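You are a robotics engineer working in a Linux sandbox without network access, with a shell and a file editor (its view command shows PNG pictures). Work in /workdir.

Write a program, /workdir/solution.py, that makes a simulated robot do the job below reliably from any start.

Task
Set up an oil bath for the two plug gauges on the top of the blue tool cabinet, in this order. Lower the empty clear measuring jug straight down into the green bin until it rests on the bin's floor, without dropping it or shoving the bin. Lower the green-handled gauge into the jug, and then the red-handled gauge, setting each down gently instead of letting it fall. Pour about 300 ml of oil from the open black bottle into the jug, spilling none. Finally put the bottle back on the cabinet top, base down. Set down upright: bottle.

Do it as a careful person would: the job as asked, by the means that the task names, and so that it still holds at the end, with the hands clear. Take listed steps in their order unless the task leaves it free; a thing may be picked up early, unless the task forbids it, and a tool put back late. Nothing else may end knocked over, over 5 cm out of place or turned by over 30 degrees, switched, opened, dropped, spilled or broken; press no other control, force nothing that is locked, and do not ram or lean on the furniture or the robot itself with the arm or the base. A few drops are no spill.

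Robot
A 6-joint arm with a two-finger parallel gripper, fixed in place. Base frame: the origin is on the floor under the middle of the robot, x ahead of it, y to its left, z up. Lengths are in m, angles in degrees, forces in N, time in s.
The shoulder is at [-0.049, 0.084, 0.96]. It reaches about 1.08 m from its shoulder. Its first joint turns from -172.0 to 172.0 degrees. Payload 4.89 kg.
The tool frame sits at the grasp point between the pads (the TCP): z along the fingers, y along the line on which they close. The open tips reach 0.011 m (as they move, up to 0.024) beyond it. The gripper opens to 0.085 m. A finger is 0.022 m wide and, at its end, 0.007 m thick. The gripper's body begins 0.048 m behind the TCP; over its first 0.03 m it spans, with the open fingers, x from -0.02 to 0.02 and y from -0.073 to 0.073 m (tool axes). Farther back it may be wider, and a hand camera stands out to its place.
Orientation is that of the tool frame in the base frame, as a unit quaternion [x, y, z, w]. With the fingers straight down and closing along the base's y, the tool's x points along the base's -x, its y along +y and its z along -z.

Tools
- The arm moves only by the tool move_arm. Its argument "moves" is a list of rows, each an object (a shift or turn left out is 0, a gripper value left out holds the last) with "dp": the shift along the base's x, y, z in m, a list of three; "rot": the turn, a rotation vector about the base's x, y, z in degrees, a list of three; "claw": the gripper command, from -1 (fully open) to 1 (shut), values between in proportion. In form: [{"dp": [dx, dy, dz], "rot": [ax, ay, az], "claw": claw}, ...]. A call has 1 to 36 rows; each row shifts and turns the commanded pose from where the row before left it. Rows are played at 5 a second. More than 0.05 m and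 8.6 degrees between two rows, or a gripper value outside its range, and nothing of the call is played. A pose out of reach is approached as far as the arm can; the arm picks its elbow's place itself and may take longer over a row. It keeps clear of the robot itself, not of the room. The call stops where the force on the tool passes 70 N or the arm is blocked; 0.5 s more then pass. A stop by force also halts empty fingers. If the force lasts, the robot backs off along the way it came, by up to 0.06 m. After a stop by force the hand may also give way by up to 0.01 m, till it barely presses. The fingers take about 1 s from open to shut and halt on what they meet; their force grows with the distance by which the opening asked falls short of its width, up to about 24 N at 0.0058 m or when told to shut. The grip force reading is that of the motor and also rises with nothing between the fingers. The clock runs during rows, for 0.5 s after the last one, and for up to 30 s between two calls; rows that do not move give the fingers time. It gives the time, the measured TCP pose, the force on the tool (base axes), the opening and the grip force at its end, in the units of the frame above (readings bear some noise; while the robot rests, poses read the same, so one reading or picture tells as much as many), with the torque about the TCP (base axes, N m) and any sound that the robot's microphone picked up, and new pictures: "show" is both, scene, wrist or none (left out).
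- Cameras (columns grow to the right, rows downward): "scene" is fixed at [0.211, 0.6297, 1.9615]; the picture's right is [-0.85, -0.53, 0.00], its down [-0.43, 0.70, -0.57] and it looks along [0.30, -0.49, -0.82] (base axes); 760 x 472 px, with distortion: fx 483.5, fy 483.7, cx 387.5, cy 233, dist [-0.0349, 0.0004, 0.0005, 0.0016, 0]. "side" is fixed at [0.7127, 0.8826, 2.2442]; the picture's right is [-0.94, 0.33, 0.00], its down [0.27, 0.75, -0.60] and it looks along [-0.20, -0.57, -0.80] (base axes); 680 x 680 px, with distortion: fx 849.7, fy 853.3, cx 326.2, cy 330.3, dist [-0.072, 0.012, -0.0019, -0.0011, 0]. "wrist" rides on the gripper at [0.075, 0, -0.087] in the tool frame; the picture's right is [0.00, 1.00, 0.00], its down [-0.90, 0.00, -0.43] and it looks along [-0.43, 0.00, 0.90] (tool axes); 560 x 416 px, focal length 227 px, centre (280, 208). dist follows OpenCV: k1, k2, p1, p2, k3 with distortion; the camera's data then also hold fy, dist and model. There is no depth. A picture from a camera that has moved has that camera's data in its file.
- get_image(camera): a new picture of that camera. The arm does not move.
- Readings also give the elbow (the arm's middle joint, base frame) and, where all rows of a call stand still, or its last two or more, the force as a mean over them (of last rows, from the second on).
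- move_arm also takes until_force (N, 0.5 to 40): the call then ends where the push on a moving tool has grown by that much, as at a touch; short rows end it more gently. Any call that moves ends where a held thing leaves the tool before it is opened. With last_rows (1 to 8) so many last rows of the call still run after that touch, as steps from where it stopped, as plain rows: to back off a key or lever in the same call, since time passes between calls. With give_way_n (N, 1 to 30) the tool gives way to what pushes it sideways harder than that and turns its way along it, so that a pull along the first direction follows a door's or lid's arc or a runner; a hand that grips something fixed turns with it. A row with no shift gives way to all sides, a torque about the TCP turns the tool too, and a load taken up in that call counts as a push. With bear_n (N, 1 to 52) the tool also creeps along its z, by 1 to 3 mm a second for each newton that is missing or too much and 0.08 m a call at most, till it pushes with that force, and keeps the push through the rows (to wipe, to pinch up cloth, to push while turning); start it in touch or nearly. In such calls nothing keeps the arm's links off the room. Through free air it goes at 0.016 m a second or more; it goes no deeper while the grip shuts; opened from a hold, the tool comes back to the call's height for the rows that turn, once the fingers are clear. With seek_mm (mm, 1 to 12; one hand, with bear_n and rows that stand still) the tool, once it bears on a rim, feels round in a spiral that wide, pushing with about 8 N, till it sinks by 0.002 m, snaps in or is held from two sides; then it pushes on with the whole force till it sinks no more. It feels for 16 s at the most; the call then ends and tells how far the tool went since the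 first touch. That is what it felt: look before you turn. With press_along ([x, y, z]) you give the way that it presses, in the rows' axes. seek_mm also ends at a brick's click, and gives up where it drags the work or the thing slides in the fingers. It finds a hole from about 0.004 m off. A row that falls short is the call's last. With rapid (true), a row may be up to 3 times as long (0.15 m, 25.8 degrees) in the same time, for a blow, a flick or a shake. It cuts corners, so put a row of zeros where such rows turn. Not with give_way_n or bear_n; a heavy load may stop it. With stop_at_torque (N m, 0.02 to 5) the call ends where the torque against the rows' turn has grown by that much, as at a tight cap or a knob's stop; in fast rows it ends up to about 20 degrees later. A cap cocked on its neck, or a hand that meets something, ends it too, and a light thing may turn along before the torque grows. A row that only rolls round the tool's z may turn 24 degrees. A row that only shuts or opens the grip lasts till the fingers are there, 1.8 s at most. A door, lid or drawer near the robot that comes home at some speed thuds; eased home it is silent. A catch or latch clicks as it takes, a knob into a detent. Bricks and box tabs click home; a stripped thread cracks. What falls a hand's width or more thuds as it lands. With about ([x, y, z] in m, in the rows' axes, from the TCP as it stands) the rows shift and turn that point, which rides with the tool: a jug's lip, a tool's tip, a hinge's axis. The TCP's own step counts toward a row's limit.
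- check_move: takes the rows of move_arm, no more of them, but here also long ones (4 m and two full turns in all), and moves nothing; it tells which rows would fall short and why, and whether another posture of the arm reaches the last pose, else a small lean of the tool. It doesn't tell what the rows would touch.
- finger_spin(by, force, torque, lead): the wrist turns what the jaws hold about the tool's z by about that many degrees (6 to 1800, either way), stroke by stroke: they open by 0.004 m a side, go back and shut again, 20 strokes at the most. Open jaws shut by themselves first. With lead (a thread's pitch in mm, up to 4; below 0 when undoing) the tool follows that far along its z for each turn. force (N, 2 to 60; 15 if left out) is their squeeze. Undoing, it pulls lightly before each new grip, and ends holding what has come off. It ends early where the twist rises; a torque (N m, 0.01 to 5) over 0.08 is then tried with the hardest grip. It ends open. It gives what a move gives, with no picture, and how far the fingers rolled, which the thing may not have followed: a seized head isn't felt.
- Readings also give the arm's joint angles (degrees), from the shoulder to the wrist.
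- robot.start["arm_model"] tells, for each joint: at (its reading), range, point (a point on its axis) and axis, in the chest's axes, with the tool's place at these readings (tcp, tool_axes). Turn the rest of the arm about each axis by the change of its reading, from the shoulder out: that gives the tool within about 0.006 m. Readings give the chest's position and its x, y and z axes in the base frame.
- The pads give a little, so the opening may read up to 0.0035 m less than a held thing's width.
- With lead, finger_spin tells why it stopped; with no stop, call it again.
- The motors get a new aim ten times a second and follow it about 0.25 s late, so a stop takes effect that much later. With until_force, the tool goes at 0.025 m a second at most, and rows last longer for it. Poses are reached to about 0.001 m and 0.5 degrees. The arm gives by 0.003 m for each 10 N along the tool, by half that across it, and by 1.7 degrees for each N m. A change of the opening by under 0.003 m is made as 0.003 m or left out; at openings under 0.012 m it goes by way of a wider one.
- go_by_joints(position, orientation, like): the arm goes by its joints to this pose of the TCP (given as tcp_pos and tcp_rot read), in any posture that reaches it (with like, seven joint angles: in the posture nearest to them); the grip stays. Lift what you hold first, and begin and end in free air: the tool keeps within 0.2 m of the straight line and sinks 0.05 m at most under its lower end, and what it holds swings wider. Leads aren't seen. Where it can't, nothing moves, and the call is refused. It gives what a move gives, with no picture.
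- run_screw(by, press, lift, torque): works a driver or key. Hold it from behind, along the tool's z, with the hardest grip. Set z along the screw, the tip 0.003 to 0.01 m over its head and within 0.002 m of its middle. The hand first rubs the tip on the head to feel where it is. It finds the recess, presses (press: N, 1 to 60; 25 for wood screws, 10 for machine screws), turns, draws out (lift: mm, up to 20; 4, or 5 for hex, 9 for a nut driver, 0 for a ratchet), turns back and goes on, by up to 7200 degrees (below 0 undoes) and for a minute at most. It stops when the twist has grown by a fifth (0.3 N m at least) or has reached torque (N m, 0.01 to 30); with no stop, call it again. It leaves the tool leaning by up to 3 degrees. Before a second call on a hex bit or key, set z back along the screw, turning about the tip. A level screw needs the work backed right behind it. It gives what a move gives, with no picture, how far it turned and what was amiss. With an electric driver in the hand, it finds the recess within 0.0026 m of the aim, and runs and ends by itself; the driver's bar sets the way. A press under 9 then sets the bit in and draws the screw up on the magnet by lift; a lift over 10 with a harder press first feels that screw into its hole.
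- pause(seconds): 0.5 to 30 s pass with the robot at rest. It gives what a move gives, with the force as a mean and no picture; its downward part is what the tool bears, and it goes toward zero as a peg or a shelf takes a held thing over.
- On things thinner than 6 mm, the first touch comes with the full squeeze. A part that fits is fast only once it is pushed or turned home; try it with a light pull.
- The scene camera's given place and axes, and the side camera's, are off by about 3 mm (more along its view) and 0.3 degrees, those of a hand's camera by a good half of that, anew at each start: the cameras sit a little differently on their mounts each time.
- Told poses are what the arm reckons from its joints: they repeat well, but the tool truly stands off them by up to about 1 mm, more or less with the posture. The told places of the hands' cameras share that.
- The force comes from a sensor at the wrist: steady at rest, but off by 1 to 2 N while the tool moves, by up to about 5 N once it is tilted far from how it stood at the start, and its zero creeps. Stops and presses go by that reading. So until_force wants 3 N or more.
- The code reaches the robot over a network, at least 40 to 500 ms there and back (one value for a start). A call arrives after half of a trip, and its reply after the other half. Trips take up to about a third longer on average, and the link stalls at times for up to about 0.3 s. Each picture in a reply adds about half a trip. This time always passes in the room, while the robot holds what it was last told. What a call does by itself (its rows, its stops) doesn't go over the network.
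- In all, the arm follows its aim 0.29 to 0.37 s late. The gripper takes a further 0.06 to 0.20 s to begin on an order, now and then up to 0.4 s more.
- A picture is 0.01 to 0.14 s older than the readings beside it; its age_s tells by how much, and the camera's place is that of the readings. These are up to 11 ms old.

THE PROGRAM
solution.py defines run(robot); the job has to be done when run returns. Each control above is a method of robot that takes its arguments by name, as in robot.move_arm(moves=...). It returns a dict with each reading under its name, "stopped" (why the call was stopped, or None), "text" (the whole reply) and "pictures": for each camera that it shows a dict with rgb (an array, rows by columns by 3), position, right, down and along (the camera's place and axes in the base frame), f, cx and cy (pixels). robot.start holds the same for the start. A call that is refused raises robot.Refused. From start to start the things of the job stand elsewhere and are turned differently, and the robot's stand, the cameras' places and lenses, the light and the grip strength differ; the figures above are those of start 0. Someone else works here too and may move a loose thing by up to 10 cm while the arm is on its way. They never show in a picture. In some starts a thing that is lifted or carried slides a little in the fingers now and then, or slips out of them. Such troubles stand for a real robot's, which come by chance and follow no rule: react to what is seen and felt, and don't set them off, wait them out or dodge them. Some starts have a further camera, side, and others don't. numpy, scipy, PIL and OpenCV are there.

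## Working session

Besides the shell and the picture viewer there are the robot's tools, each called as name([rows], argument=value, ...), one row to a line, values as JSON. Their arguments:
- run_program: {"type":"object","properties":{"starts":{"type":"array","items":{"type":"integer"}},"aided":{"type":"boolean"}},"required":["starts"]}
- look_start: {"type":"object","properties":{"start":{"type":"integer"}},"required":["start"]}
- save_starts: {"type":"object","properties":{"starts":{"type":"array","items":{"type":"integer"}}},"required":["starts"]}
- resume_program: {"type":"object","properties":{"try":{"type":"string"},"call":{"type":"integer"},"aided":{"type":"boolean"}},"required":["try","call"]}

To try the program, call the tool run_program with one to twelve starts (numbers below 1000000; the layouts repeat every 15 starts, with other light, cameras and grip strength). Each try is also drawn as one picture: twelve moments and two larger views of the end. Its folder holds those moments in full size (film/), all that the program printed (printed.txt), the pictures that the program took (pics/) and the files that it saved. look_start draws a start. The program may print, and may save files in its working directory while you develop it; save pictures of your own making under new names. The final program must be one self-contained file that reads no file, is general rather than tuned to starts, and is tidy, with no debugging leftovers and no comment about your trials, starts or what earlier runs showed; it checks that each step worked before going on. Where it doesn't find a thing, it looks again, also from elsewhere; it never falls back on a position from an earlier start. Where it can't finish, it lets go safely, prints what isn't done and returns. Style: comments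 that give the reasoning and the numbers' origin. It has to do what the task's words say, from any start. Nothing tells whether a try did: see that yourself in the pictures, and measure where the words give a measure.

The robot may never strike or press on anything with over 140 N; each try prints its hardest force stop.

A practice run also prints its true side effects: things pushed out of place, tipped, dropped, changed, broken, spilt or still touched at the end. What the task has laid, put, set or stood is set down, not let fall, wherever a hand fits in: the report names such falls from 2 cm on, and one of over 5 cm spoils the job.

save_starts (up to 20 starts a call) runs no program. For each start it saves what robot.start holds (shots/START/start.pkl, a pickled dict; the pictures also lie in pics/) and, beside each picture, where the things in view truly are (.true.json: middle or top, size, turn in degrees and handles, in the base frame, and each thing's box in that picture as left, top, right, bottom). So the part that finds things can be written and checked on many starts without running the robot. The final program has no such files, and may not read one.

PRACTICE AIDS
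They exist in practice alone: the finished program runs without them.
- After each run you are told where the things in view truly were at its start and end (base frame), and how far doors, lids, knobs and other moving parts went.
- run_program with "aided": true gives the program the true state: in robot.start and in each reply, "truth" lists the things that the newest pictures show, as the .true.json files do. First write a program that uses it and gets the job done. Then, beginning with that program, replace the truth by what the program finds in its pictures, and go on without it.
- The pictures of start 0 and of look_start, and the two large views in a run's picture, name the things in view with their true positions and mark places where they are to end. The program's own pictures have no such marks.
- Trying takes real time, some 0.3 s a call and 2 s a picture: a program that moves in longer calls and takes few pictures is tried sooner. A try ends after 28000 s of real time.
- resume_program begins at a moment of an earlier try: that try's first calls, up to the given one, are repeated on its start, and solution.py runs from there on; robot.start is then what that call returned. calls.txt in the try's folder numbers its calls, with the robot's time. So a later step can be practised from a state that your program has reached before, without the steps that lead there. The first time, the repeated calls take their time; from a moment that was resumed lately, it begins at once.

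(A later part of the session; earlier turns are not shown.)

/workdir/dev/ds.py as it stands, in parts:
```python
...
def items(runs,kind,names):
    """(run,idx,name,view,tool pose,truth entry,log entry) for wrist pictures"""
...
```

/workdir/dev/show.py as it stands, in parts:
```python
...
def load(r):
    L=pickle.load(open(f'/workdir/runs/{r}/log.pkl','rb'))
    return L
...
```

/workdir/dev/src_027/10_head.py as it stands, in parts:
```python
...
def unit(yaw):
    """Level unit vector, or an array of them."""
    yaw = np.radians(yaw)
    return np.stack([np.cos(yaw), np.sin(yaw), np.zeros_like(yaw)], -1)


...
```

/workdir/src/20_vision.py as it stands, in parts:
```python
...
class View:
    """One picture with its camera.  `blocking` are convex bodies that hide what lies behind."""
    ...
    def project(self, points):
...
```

run_program(starts=[200,201,202,203,204,205,206,207,208,209,210,211])

```text
start 200: the program ran to its end; ended at 486 s after 281 calls; force stops 0; side effects: none; picture: runs/029_start200/film.png
truly, at the start (base frame, m): measuring jug middle [0.505, 0.269, 1.032], turned 116.0 degrees; parts bin middle [0.587, -0.197, 1.022], turned -83.0 degrees; green plug gauge middle [0.786, 0.26, 1.008], turned 108.0 degrees; red plug gauge middle [0.763, 0.202, 1.008], turned 159.0 degrees; motor oil bottle middle [0.464, 0.091, 1.071], turned -161.0 degrees; tool cabinet top top [0.618, 0.02, 0.96], turned -90.0 degrees
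truly, at the end (base frame, m): measuring jug middle [0.586, -0.193, 1.036], turned 8.0 degrees; parts bin middle [0.587, -0.197, 1.022], turned -83.0 degrees; green plug gauge middle [0.577, -0.216, 1.016], turned 7.0 degrees; red plug gauge middle [0.567, -0.172, 1.016], turned -108.0 degrees; motor oil bottle middle [0.464, 0.092, 1.071], turned -162.0 degrees; tool cabinet top top [0.618, 0.02, 0.96], turned -90.0 degrees; ink pad middle [0.68, 0.089, 0.968], turned -90.0 degrees; lid middle [0.78, 0.029, 0.971], turned -90.0 degrees; rubber stamp middle [0.68, 0.229, 0.999], turned -90.0 degrees; top tool cabinet drawer middle [0.516, 0.02, 0.863], slid to 0.0 (shut 0.0, open 0.375)
truly, parts that move: top tool cabinet drawer slides from 0 (shut) to 375 (open) mm: 0 at the start, 0 to 0 on the way, 0 at the end; second tool cabinet drawer slides from 0 (shut) to 375 (open) mm: 0 at the start, 0 to 0 on the way, 0 at the end; third tool cabinet drawer slides from 0 (shut) to 375 (open) mm: 0 at the start, 0 to 0 on the way, 0 at the end
Oil poured: 288 ml; seen at the end: 290 ml
Done.

start 201: the program ran to its end; ended at 518 s after 304 calls; force stops 0; side effects: none; picture: runs/029_start201/film.png
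truly, at the start (base frame, m): measuring jug middle [0.496, 0.264, 1.032], turned -175.0 degrees; parts bin middle [0.687, -0.19, 1.022], turned 118.0 degrees; green plug gauge middle [0.803, 0.188, 1.008], turned 131.0 degrees; red plug gauge middle [0.76, 0.083, 1.008], turned 53.0 degrees; motor oil bottle middle [0.468, -0.089, 1.071], turned -41.0 degrees; tool cabinet top top [0.618, 0.02, 0.96], turned -90.0 degrees
truly, at the end (base frame, m): measuring jug middle [0.688, -0.189, 1.036], turned 28.0 degrees; parts bin middle [0.687, -0.19, 1.022], turned 118.0 degrees; green plug gauge middle [0.692, -0.216, 1.016], turned 75.0 degrees; red plug gauge middle [0.663, -0.173, 1.016], turned 170.0 degrees; motor oil bottle middle [0.489, 0.025, 1.071], turned -164.0 degrees; tool cabinet top top [0.618, 0.02, 0.96], turned -90.0 degrees; lid middle [0.723, 0.0, 0.971], turned -90.0 degrees; ink pad middle [0.623, 0.06, 0.968], turned -90.0 degrees; rubber stamp middle [0.623, 0.2, 0.999], turned -90.0 degrees; top tool cabinet drawer middle [0.516, 0.02, 0.863], slid to 0.0 (shut 0.0, open 0.375)
truly, parts that move: top tool cabinet drawer slides from 0 (shut) to 375 (open) mm: 0 at the start, 0 to 0 on the way, 0 at the end; second tool cabinet drawer slides from 0 (shut) to 375 (open) mm: 0 at the start, 0 to 0 on the way, 0 at the end; third tool cabinet drawer slides from 0 (shut) to 375 (open) mm: 0 at the start, 0 to 0 on the way, 0 at the end
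Oil poured: 282 ml; seen at the end: 298 ml
Done.

start 202: the program ran to its end; ended at 640 s after 317 calls; force stops 0; side effects: none; picture: runs/029_start202/film.png
truly, at the start (base frame, m): measuring jug middle [0.505, 0.328, 1.032], turned 155.0 degrees; parts bin middle [0.587, -0.133, 1.022], turned -88.0 degrees; green plug gauge middle [0.732, 0.171, 1.008], turned -43.0 degrees; red plug gauge middle [0.716, 0.31, 1.008], turned -171.0 degrees; motor oil bottle middle [0.491, 0.047, 1.071], turned 143.0 degrees; tool cabinet top top [0.618, 0.07, 0.96], turned -90.0 degrees; box of panel pins middle [0.462, -0.491, 1.398], turned -85.0 degrees
truly, at the end (base frame, m): measuring jug middle [0.587, -0.133, 1.036], turned 4.0 degrees; parts bin middle [0.587, -0.133, 1.022], turned -88.0 degrees; green plug gauge middle [0.574, -0.155, 1.016], turned -116.0 degrees; red plug gauge middle [0.573, -0.113, 1.016], turned -79.0 degrees; motor oil bottle middle [0.493, 0.149, 1.071], turned 152.0 degrees; tool cabinet top top [0.618, 0.07, 0.96], turned -90.0 degrees; ink pad middle [0.68, 0.077, 0.968], turned -90.0 degrees; rubber stamp middle [0.68, 0.217, 0.999], turned -90.0 degrees; lid middle [0.78, 0.017, 0.971], turned -90.0 degrees; top tool cabinet drawer middle [0.516, 0.07, 0.863], slid to 0.0 (shut 0.0, open 0.375)
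truly, parts that move: top tool cabinet drawer slides from 0 (shut) to 375 (open) mm: 0 at the start, 0 to 0 on the way, 0 at the end; second tool cabinet drawer slides from 0 (shut) to 375 (open) mm: 0 at the start, 0 to 0 on the way, 0 at the end; third tool cabinet drawer slides from 0 (shut) to 375 (open) mm: 0 at the start, 0 to 0 on the way, 0 at the end
lowering the jug into the bin: the measuring jug is not where it was
Oil poured: 288 ml; seen at the end: 282 ml
Done.

start 203: the program ran to its end; ended at 553 s after 309 calls; force stops 0; side effects: none; picture: runs/029_start203/film.png
truly, at the start (base frame, m): measuring jug middle [0.577, 0.251, 1.032], turned 161.0 degrees; parts bin middle [0.581, -0.208, 1.022], turned 97.0 degrees; green plug gauge middle [0.76, 0.322, 1.008], turned 38.0 degrees; red plug gauge middle [0.795, 0.191, 1.008], turned -117.0 degrees; motor oil bottle middle [0.531, -0.041, 1.071], turned 171.0 degrees; tool cabinet top top [0.618, 0.02, 0.96], turned -90.0 degrees
truly, at the end (base frame, m): measuring jug middle [0.581, -0.208, 1.036], turned 8.0 degrees; parts bin middle [0.581, -0.208, 1.022], turned 97.0 degrees; green plug gauge middle [0.57, -0.234, 1.016], turned -51.0 degrees; red plug gauge middle [0.566, -0.186, 1.016], turned -21.0 degrees; motor oil bottle middle [0.554, 0.067, 1.071], turned 91.0 degrees; tool cabinet top top [0.618, 0.02, 0.96], turned -90.0 degrees; ink pad middle [0.71, 0.06, 0.968], turned -90.0 degrees; rubber stamp middle [0.71, 0.2, 0.999], turned -90.0 degrees; lid middle [0.81, 0.0, 0.971], turned -90.0 degrees; top tool cabinet drawer middle [0.516, 0.02, 0.863], slid to 0.0 (shut 0.0, open 0.375)
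truly, parts that move: top tool cabinet drawer slides from 0 (shut) to 375 (open) mm: 0 at the start, 0 to 0 on the way, 0 at the end; second tool cabinet drawer slides from 0 (shut) to 375 (open) mm: 0 at the start, 0 to 0 on the way, 0 at the end; third tool cabinet drawer slides from 0 (shut) to 375 (open) mm: 0 at the start, 0 to 0 on the way, 0 at the end
Oil poured: 292 ml; seen at the end: 284 ml
Done.

start 204: the program ran to its end; ended at 490 s after 263 calls; force stops 0; side effects: none; picture: runs/029_start204/film.png
truly, at the start (base frame, m): measuring jug middle [0.535, 0.306, 1.032], turned -90.0 degrees; parts bin middle [0.693, -0.107, 1.022], turned 87.0 degrees; green plug gauge middle [0.802, 0.232, 1.008], turned 51.0 degrees; red plug gauge middle [0.773, 0.357, 1.008], turned -1.0 degrees; motor oil bottle middle [0.486, 0.159, 1.071], turned -161.0 degrees; tool cabinet top top [0.618, 0.07, 0.96], turned -90.0 degrees; box of panel pins middle [0.462, -0.491, 1.398], turned -85.0 degrees
truly, at the end (base frame, m): measuring jug middle [0.689, -0.105, 1.036], turned 179.0 degrees; parts bin middle [0.693, -0.107, 1.022], turned 87.0 degrees; green plug gauge middle [0.702, -0.082, 1.016], turned 141.0 degrees; red plug gauge middle [0.702, -0.128, 1.016], turned -91.0 degrees; motor oil bottle middle [0.487, 0.16, 1.071], turned -161.0 degrees; tool cabinet top top [0.618, 0.07, 0.96], turned -90.0 degrees; ink pad middle [0.68, 0.137, 0.968], turned -90.0 degrees; lid middle [0.78, 0.077, 0.971], turned -90.0 degrees; rubber stamp middle [0.68, 0.277, 0.999], turned -90.0 degrees; top tool cabinet drawer middle [0.516, 0.07, 0.863], slid to 0.0 (shut 0.0, open 0.375)
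truly, parts that move: top tool cabinet drawer slides from 0 (shut) to 375 (open) mm: 0 at the start, 0 to 0 on the way, 0 at the end; second tool cabinet drawer slides from 0 (shut) to 375 (open) mm: 0 at the start, 0 to 0 on the way, 0 at the end; third tool cabinet drawer slides from 0 (shut) to 375 (open) mm: 0 at the start, 0 to 0 on the way, 0 at the end
Oil poured: 318 ml; seen at the end: 306 ml
Done.

start 205: the program ran to its end; ended at 498 s after 302 calls; force stops 0; side effects: none; picture: runs/029_start205/film.png
truly, at the start (base frame, m): measuring jug middle [0.481, 0.238, 1.032], turned -35.0 degrees; parts bin middle [0.582, -0.089, 1.022], turned -101.0 degrees; green plug gauge middle [0.8, 0.238, 1.008], turned -159.0 degrees; red plug gauge middle [0.816, 0.34, 1.008], turned -103.0 degrees; motor oil bottle middle [0.51, 0.068, 1.071], turned 0.0 degrees; tool cabinet top top [0.618, 0.07, 0.96], turned -90.0 degrees; box of panel pins middle [0.462, -0.491, 1.398], turned -85.0 degrees
truly, at the end (base frame, m): measuring jug middle [0.584, -0.091, 1.036], turned 170.0 degrees; parts bin middle [0.582, -0.089, 1.022], turned -101.0 degrees; green plug gauge middle [0.603, -0.07, 1.016], turned -71.0 degrees; red plug gauge middle [0.594, -0.114, 1.016], turned 165.0 degrees; motor oil bottle middle [0.493, 0.172, 1.071], turned -32.0 degrees; tool cabinet top top [0.618, 0.07, 0.96], turned -90.0 degrees; ink pad middle [0.68, 0.128, 0.968], turned -90.0 degrees; rubber stamp middle [0.68, 0.268, 0.999], turned -90.0 degrees; lid middle [0.78, 0.068, 0.971], turned -90.0 degrees; top tool cabinet drawer middle [0.516, 0.07, 0.863], slid to 0.0 (shut 0.0, open 0.375)
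truly, parts that move: top tool cabinet drawer slides from 0 (shut) to 375 (open) mm: 0 at the start, 0 to 0 on the way, 0 at the end; second tool cabinet drawer slides from 0 (shut) to 375 (open) mm: 0 at the start, 0 to 0 on the way, 0 at the end; third tool cabinet drawer slides from 0 (shut) to 375 (open) mm: 0 at the start, 0 to 0 on the way, 0 at the end
Oil poured: 300 ml; seen at the end: 296 ml
Done.

start 206: the program ran to its end; ended at 486 s after 257 calls; force stops 0; side effects: none; picture: runs/029_start206/film.png
truly, at the start (base frame, m): measuring jug middle [0.476, 0.281, 1.032], turned 32.0 degrees; parts bin middle [0.56, -0.129, 1.022], turned 88.0 degrees; green plug gauge middle [0.693, 0.329, 1.008], turned -49.0 degrees; red plug gauge middle [0.771, 0.201, 1.008], turned -110.0 degrees; motor oil bottle middle [0.438, 0.095, 1.071], turned 156.0 degrees; tool cabinet top top [0.568, 0.07, 0.96], turned -90.0 degrees; box of panel pins middle [0.412, -0.491, 1.398], turned -85.0 degrees
truly, at the end (base frame, m): measuring jug middle [0.552, -0.128, 1.036], turned -2.0 degrees; parts bin middle [0.56, -0.129, 1.022], turned 88.0 degrees; green plug gauge middle [0.539, -0.15, 1.016], turned -139.0 degrees; red plug gauge middle [0.538, -0.104, 1.016], turned -21.0 degrees; motor oil bottle middle [0.441, 0.094, 1.071], turned 157.0 degrees; tool cabinet top top [0.568, 0.07, 0.96], turned -90.0 degrees; ink pad middle [0.63, 0.079, 0.968], turned -90.0 degrees; rubber stamp middle [0.63, 0.219, 0.999], turned -90.0 degrees; lid middle [0.73, 0.019, 0.971], turned -90.0 degrees; top tool cabinet drawer middle [0.466, 0.07, 0.863], slid to 0.0 (shut 0.0, open 0.375)
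truly, parts that move: top tool cabinet drawer slides from 0 (shut) to 375 (open) mm: 0 at the start, 0 to 0 on the way, 0 at the end; second tool cabinet drawer slides from 0 (shut) to 375 (open) mm: 0 at the start, 0 to 0 on the way, 0 at the end; third tool cabinet drawer slides from 0 (shut) to 375 (open) mm: 0 at the start, 0 to 0 on the way, 0 at the end
Oil poured: 300 ml; seen at the end: 286 ml
Done.

start 207: the program ran to its end; ended at 440 s after 275 calls; force stops 0; side effects: none; picture: runs/029_start207/film.png
truly, at the start (base frame, m): measuring jug middle [0.466, 0.281, 1.032], turned 3.0 degrees; parts bin middle [0.472, -0.13, 1.022], turned 94.0 degrees; green plug gauge middle [0.584, 0.385, 1.008], turned -71.0 degrees; red plug gauge middle [0.705, 0.366, 1.008], turned 177.0 degrees; motor oil bottle middle [0.431, 0.04, 1.071], turned 60.0 degrees; tool cabinet top top [0.568, 0.07, 0.96], turned -90.0 degrees
truly, at the end (base frame, m): measuring jug middle [0.473, -0.128, 1.036], turned 7.0 degrees; parts bin middle [0.472, -0.13, 1.022], turned 94.0 degrees; green plug gauge middle [0.455, -0.105, 1.016], turned 24.0 degrees; red plug gauge middle [0.456, -0.151, 1.016], turned 75.0 degrees; motor oil bottle middle [0.432, 0.041, 1.071], turned 60.0 degrees; tool cabinet top top [0.568, 0.07, 0.96], turned -90.0 degrees; ink pad middle [0.658, 0.11, 0.968], turned -90.0 degrees; rubber stamp middle [0.658, 0.25, 0.999], turned -90.0 degrees; top tool cabinet drawer middle [0.466, 0.07, 0.863], slid to 0.0 (shut 0.0, open 0.375); lid middle [0.758, 0.05, 0.971], turned -90.0 degrees
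truly, parts that move: top tool cabinet drawer slides from 0 (shut) to 375 (open) mm: 0 at the start, 0 to 0 on the way, 0 at the end; second tool cabinet drawer slides from 0 (shut) to 375 (open) mm: 0 at the start, 0 to 0 on the way, 0 at the end; third tool cabinet drawer slides from 0 (shut) to 375 (open) mm: 0 at the start, 0 to 0 on the way, 0 at the end
lowering the jug into the bin: the measuring jug is not where it was
Oil poured: 296 ml; seen at the end: 280 ml
Done.

start 208: the program ran to its end; ended at 497 s after 299 calls; force stops 0; side effects: none; picture: runs/029_start208/film.png
truly, at the start (base frame, m): measuring jug middle [0.461, 0.307, 1.032], turned -105.0 degrees; parts bin middle [0.664, -0.069, 1.022], turned 3.0 degrees; green plug gauge middle [0.81, 0.285, 1.008], turned -135.0 degrees; red plug gauge middle [0.628, 0.333, 1.008], turned 6.0 degrees; motor oil bottle middle [0.453, 0.024, 1.071], turned 95.0 degrees; tool cabinet top top [0.618, 0.12, 0.96], turned -90.0 degrees
truly, at the end (base frame, m): measuring jug middle [0.665, -0.066, 1.036], turned -89.0 degrees; parts bin middle [0.664, -0.069, 1.022], turned 3.0 degrees; green plug gauge middle [0.643, -0.058, 1.016], turned 48.0 degrees; red plug gauge middle [0.688, -0.047, 1.016], turned 18.0 degrees; motor oil bottle middle [0.454, 0.024, 1.071], turned 95.0 degrees; tool cabinet top top [0.618, 0.12, 0.96], turned -90.0 degrees; ink pad middle [0.68, 0.121, 0.968], turned -90.0 degrees; rubber stamp middle [0.68, 0.261, 0.999], turned -90.0 degrees; lid middle [0.78, 0.061, 0.971], turned -90.0 degrees; top tool cabinet drawer middle [0.516, 0.12, 0.863], slid to 0.0 (shut 0.0, open 0.375)
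truly, parts that move: top tool cabinet drawer slides from 0 (shut) to 375 (open) mm: 0 at the start, 0 to 0 on the way, 0 at the end; second tool cabinet drawer slides from 0 (shut) to 375 (open) mm: 0 at the start, 0 to 0 on the way, 0 at the end; third tool cabinet drawer slides from 0 (shut) to 375 (open) mm: 0 at the start, 0 to 0 on the way, 0 at the end
Oil poured: 298 ml; seen at the end: 306 ml
Done.

start 209: the program ran to its end; ended at 456 s after 284 calls; force stops 0; side effects: none; picture: runs/029_start209/film.png
truly, at the start (base frame, m): measuring jug middle [0.173, 0.535, 1.032], turned 135.0 degrees; parts bin middle [0.535, 0.427, 1.022], turned -43.0 degrees; green plug gauge middle [0.447, 0.741, 1.008], turned 45.0 degrees; red plug gauge middle [0.52, 0.702, 1.008], turned -117.0 degrees; motor oil bottle middle [0.336, 0.463, 1.071], turned -46.0 degrees; tool cabinet top top [0.423, 0.522, 0.96], turned -45.0 degrees
truly, at the end (base frame, m): measuring jug middle [0.538, 0.426, 1.036], turned -133.0 degrees; parts bin middle [0.535, 0.427, 1.022], turned -43.0 degrees; green plug gauge middle [0.531, 0.453, 1.016], turned 137.0 degrees; red plug gauge middle [0.562, 0.42, 1.016], turned 161.0 degrees; motor oil bottle middle [0.338, 0.463, 1.071], turned -47.0 degrees; tool cabinet top top [0.423, 0.522, 0.96], turned -45.0 degrees; ink pad middle [0.456, 0.612, 0.968], turned -45.0 degrees; rubber stamp middle [0.358, 0.711, 0.999], turned -45.0 degrees; lid middle [0.57, 0.641, 0.971], turned -45.0 degrees; top tool cabinet drawer middle [0.35, 0.45, 0.863], slid to 0.0 (shut 0.0, open 0.375)
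truly, parts that move: top tool cabinet drawer slides from 0 (shut) to 375 (open) mm: 0 at the start, 0 to 0 on the way, 0 at the end; second tool cabinet drawer slides from 0 (shut) to 375 (open) mm: 0 at the start, 0 to 0 on the way, 0 at the end; third tool cabinet drawer slides from 0 (shut) to 375 (open) mm: 0 at the start, 0 to 0 on the way, 0 at the end
Oil poured: 312 ml; seen at the end: 296 ml
Done.

start 210: the program ran to its end; ended at 458 s after 261 calls; force stops 0; side effects: none; picture: runs/029_start210/film.png
truly, at the start (base frame, m): measuring jug middle [0.484, 0.28, 1.032], turned -90.0 degrees; parts bin middle [0.555, -0.091, 1.022], turned -178.0 degrees; green plug gauge middle [0.681, 0.345, 1.008], turned 97.0 degrees; red plug gauge middle [0.767, 0.294, 1.008], turned 8.0 degrees; motor oil bottle middle [0.498, 0.104, 1.071], turned 157.0 degrees; tool cabinet top top [0.618, 0.12, 0.96], turned -90.0 degrees; box of panel pins middle [0.462, -0.441, 1.398], turned -85.0 degrees
truly, at the end (base frame, m): measuring jug middle [0.557, -0.09, 1.036], turned 93.0 degrees; parts bin middle [0.555, -0.091, 1.022], turned -178.0 degrees; green plug gauge middle [0.579, -0.105, 1.016], turned 86.0 degrees; red plug gauge middle [0.536, -0.103, 1.016], turned -175.0 degrees; motor oil bottle middle [0.496, 0.103, 1.071], turned 156.0 degrees; tool cabinet top top [0.618, 0.12, 0.96], turned -90.0 degrees; ink pad middle [0.68, 0.135, 0.968], turned -90.0 degrees; rubber stamp middle [0.68, 0.275, 0.999], turned -90.0 degrees; lid middle [0.78, 0.075, 0.971], turned -90.0 degrees; top tool cabinet drawer middle [0.516, 0.12, 0.863], slid to 0.0 (shut 0.0, open 0.375)
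truly, parts that move: top tool cabinet drawer slides from 0 (shut) to 375 (open) mm: 0 at the start, 0 to 0 on the way, 0 at the end; second tool cabinet drawer slides from 0 (shut) to 375 (open) mm: 0 at the start, 0 to 0 on the way, 0 at the end; third tool cabinet drawer slides from 0 (shut) to 375 (open) mm: 0 at the start, 0 to 0 on the way, 0 at the end
Oil poured: 302 ml; seen at the end: 300 ml
Done.

start 211: the program ran to its end; ended at 477 s after 277 calls; force stops 0; side effects: none; picture: runs/029_start211/film.png
truly, at the start (base frame, m): measuring jug middle [0.476, 0.366, 1.032], turned 86.0 degrees; parts bin middle [0.603, -0.13, 1.022], turned 92.0 degrees; green plug gauge middle [0.767, 0.285, 1.008], turned 37.0 degrees; red plug gauge middle [0.697, 0.349, 1.008], turned 76.0 degrees; motor oil bottle middle [0.446, 0.16, 1.071], turned -75.0 degrees; tool cabinet top top [0.618, 0.12, 0.96], turned -90.0 degrees; box of panel pins middle [0.462, -0.441, 1.398], turned -85.0 degrees
truly, at the end (base frame, m): measuring jug middle [0.6, -0.127, 1.036], turned 2.0 degrees; parts bin middle [0.603, -0.13, 1.022], turned 92.0 degrees; green plug gauge middle [0.576, -0.146, 1.016], turned -86.0 degrees; red plug gauge middle [0.605, -0.114, 1.016], turned 120.0 degrees; motor oil bottle middle [0.444, 0.161, 1.071], turned -75.0 degrees; tool cabinet top top [0.618, 0.12, 0.96], turned -90.0 degrees; ink pad middle [0.645, 0.16, 0.968], turned -90.0 degrees; lid middle [0.745, 0.1, 0.971], turned -90.0 degrees; rubber stamp middle [0.645, 0.3, 0.999], turned -90.0 degrees; top tool cabinet drawer middle [0.516, 0.12, 0.863], slid to 0.0 (shut 0.0, open 0.375)
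truly, parts that move: top tool cabinet drawer slides from 0 (shut) to 375 (open) mm: 0 at the start, 0 to 0 on the way, 0 at the end; second tool cabinet drawer slides from 0 (shut) to 375 (open) mm: 0 at the start, 0 to 0 on the way, 0 at the end; third tool cabinet drawer slides from 0 (shut) to 375 (open) mm: 0 at the start, 0 to 0 on the way, 0 at the end
Oil poured: 318 ml; seen at the end: 308 ml
Done.
```

View /workdir/runs/029_start202/film.png

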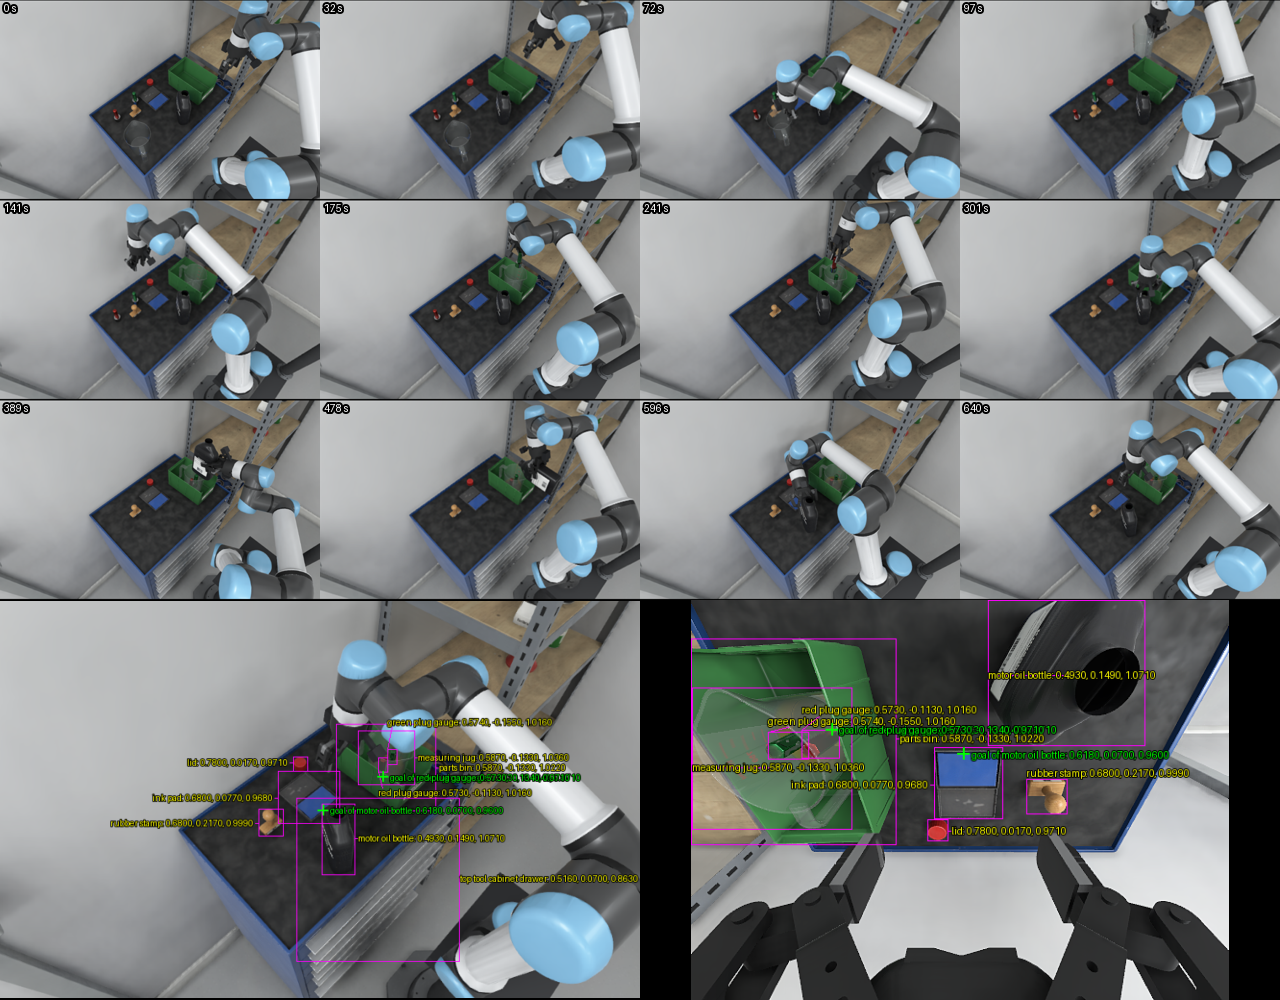

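```bash
cd /workdir && python - <<'E'
import glob,cv2,numpy as np,json,sys
sys.path.insert(0,'dev')
from common import *
ends={200:(.586,-.193,8),201:(.688,-.189,28),202:(.587,-.133,4),203:(.581,-.208,8),204:(.689,-.105,179),205:(.584,-.091,170),206:(.552,-.128,-2),207:(.473,-.128,7),208:(.665,-.066,-89),209:(.538,.426,-133),210:(.557,-.09,93),211:(.6,-.127,2)}
tiles=[]
for s,(x,y,a) in ends.items():
    f=sorted(glob.glob(f'runs/029_start{s}/pics/*wrist.png'))[-1]
    im=cv2.imread(f); c=json.load(open(f[:-4]+'.json'))
    if s==200: print(list(c))
    c['rgb']=im[...,::-1]; v=View(c); p=np.array([x,y,1.03])-0.015*unit(a); u,w=v.project(p[None])[0]
    t=cv2.getRectSubPix(im,(160,160),(float(u),float(w))); t=cv2.resize(t,(320,320),interpolation=cv2.INTER_CUBIC)
    cv2.putText(t,str(s),(5,20),0,.6,(255,255,255),2); tiles.append(t)
cv2.imwrite('dev/ends_029.png',np.vstack([np.hstack(tiles[i:i+4]) for i in (0,4,8)]))
E
```

```text
['position', 'right', 'down', 'along', 'f', 'cx', 'cy', 'age_s']
```

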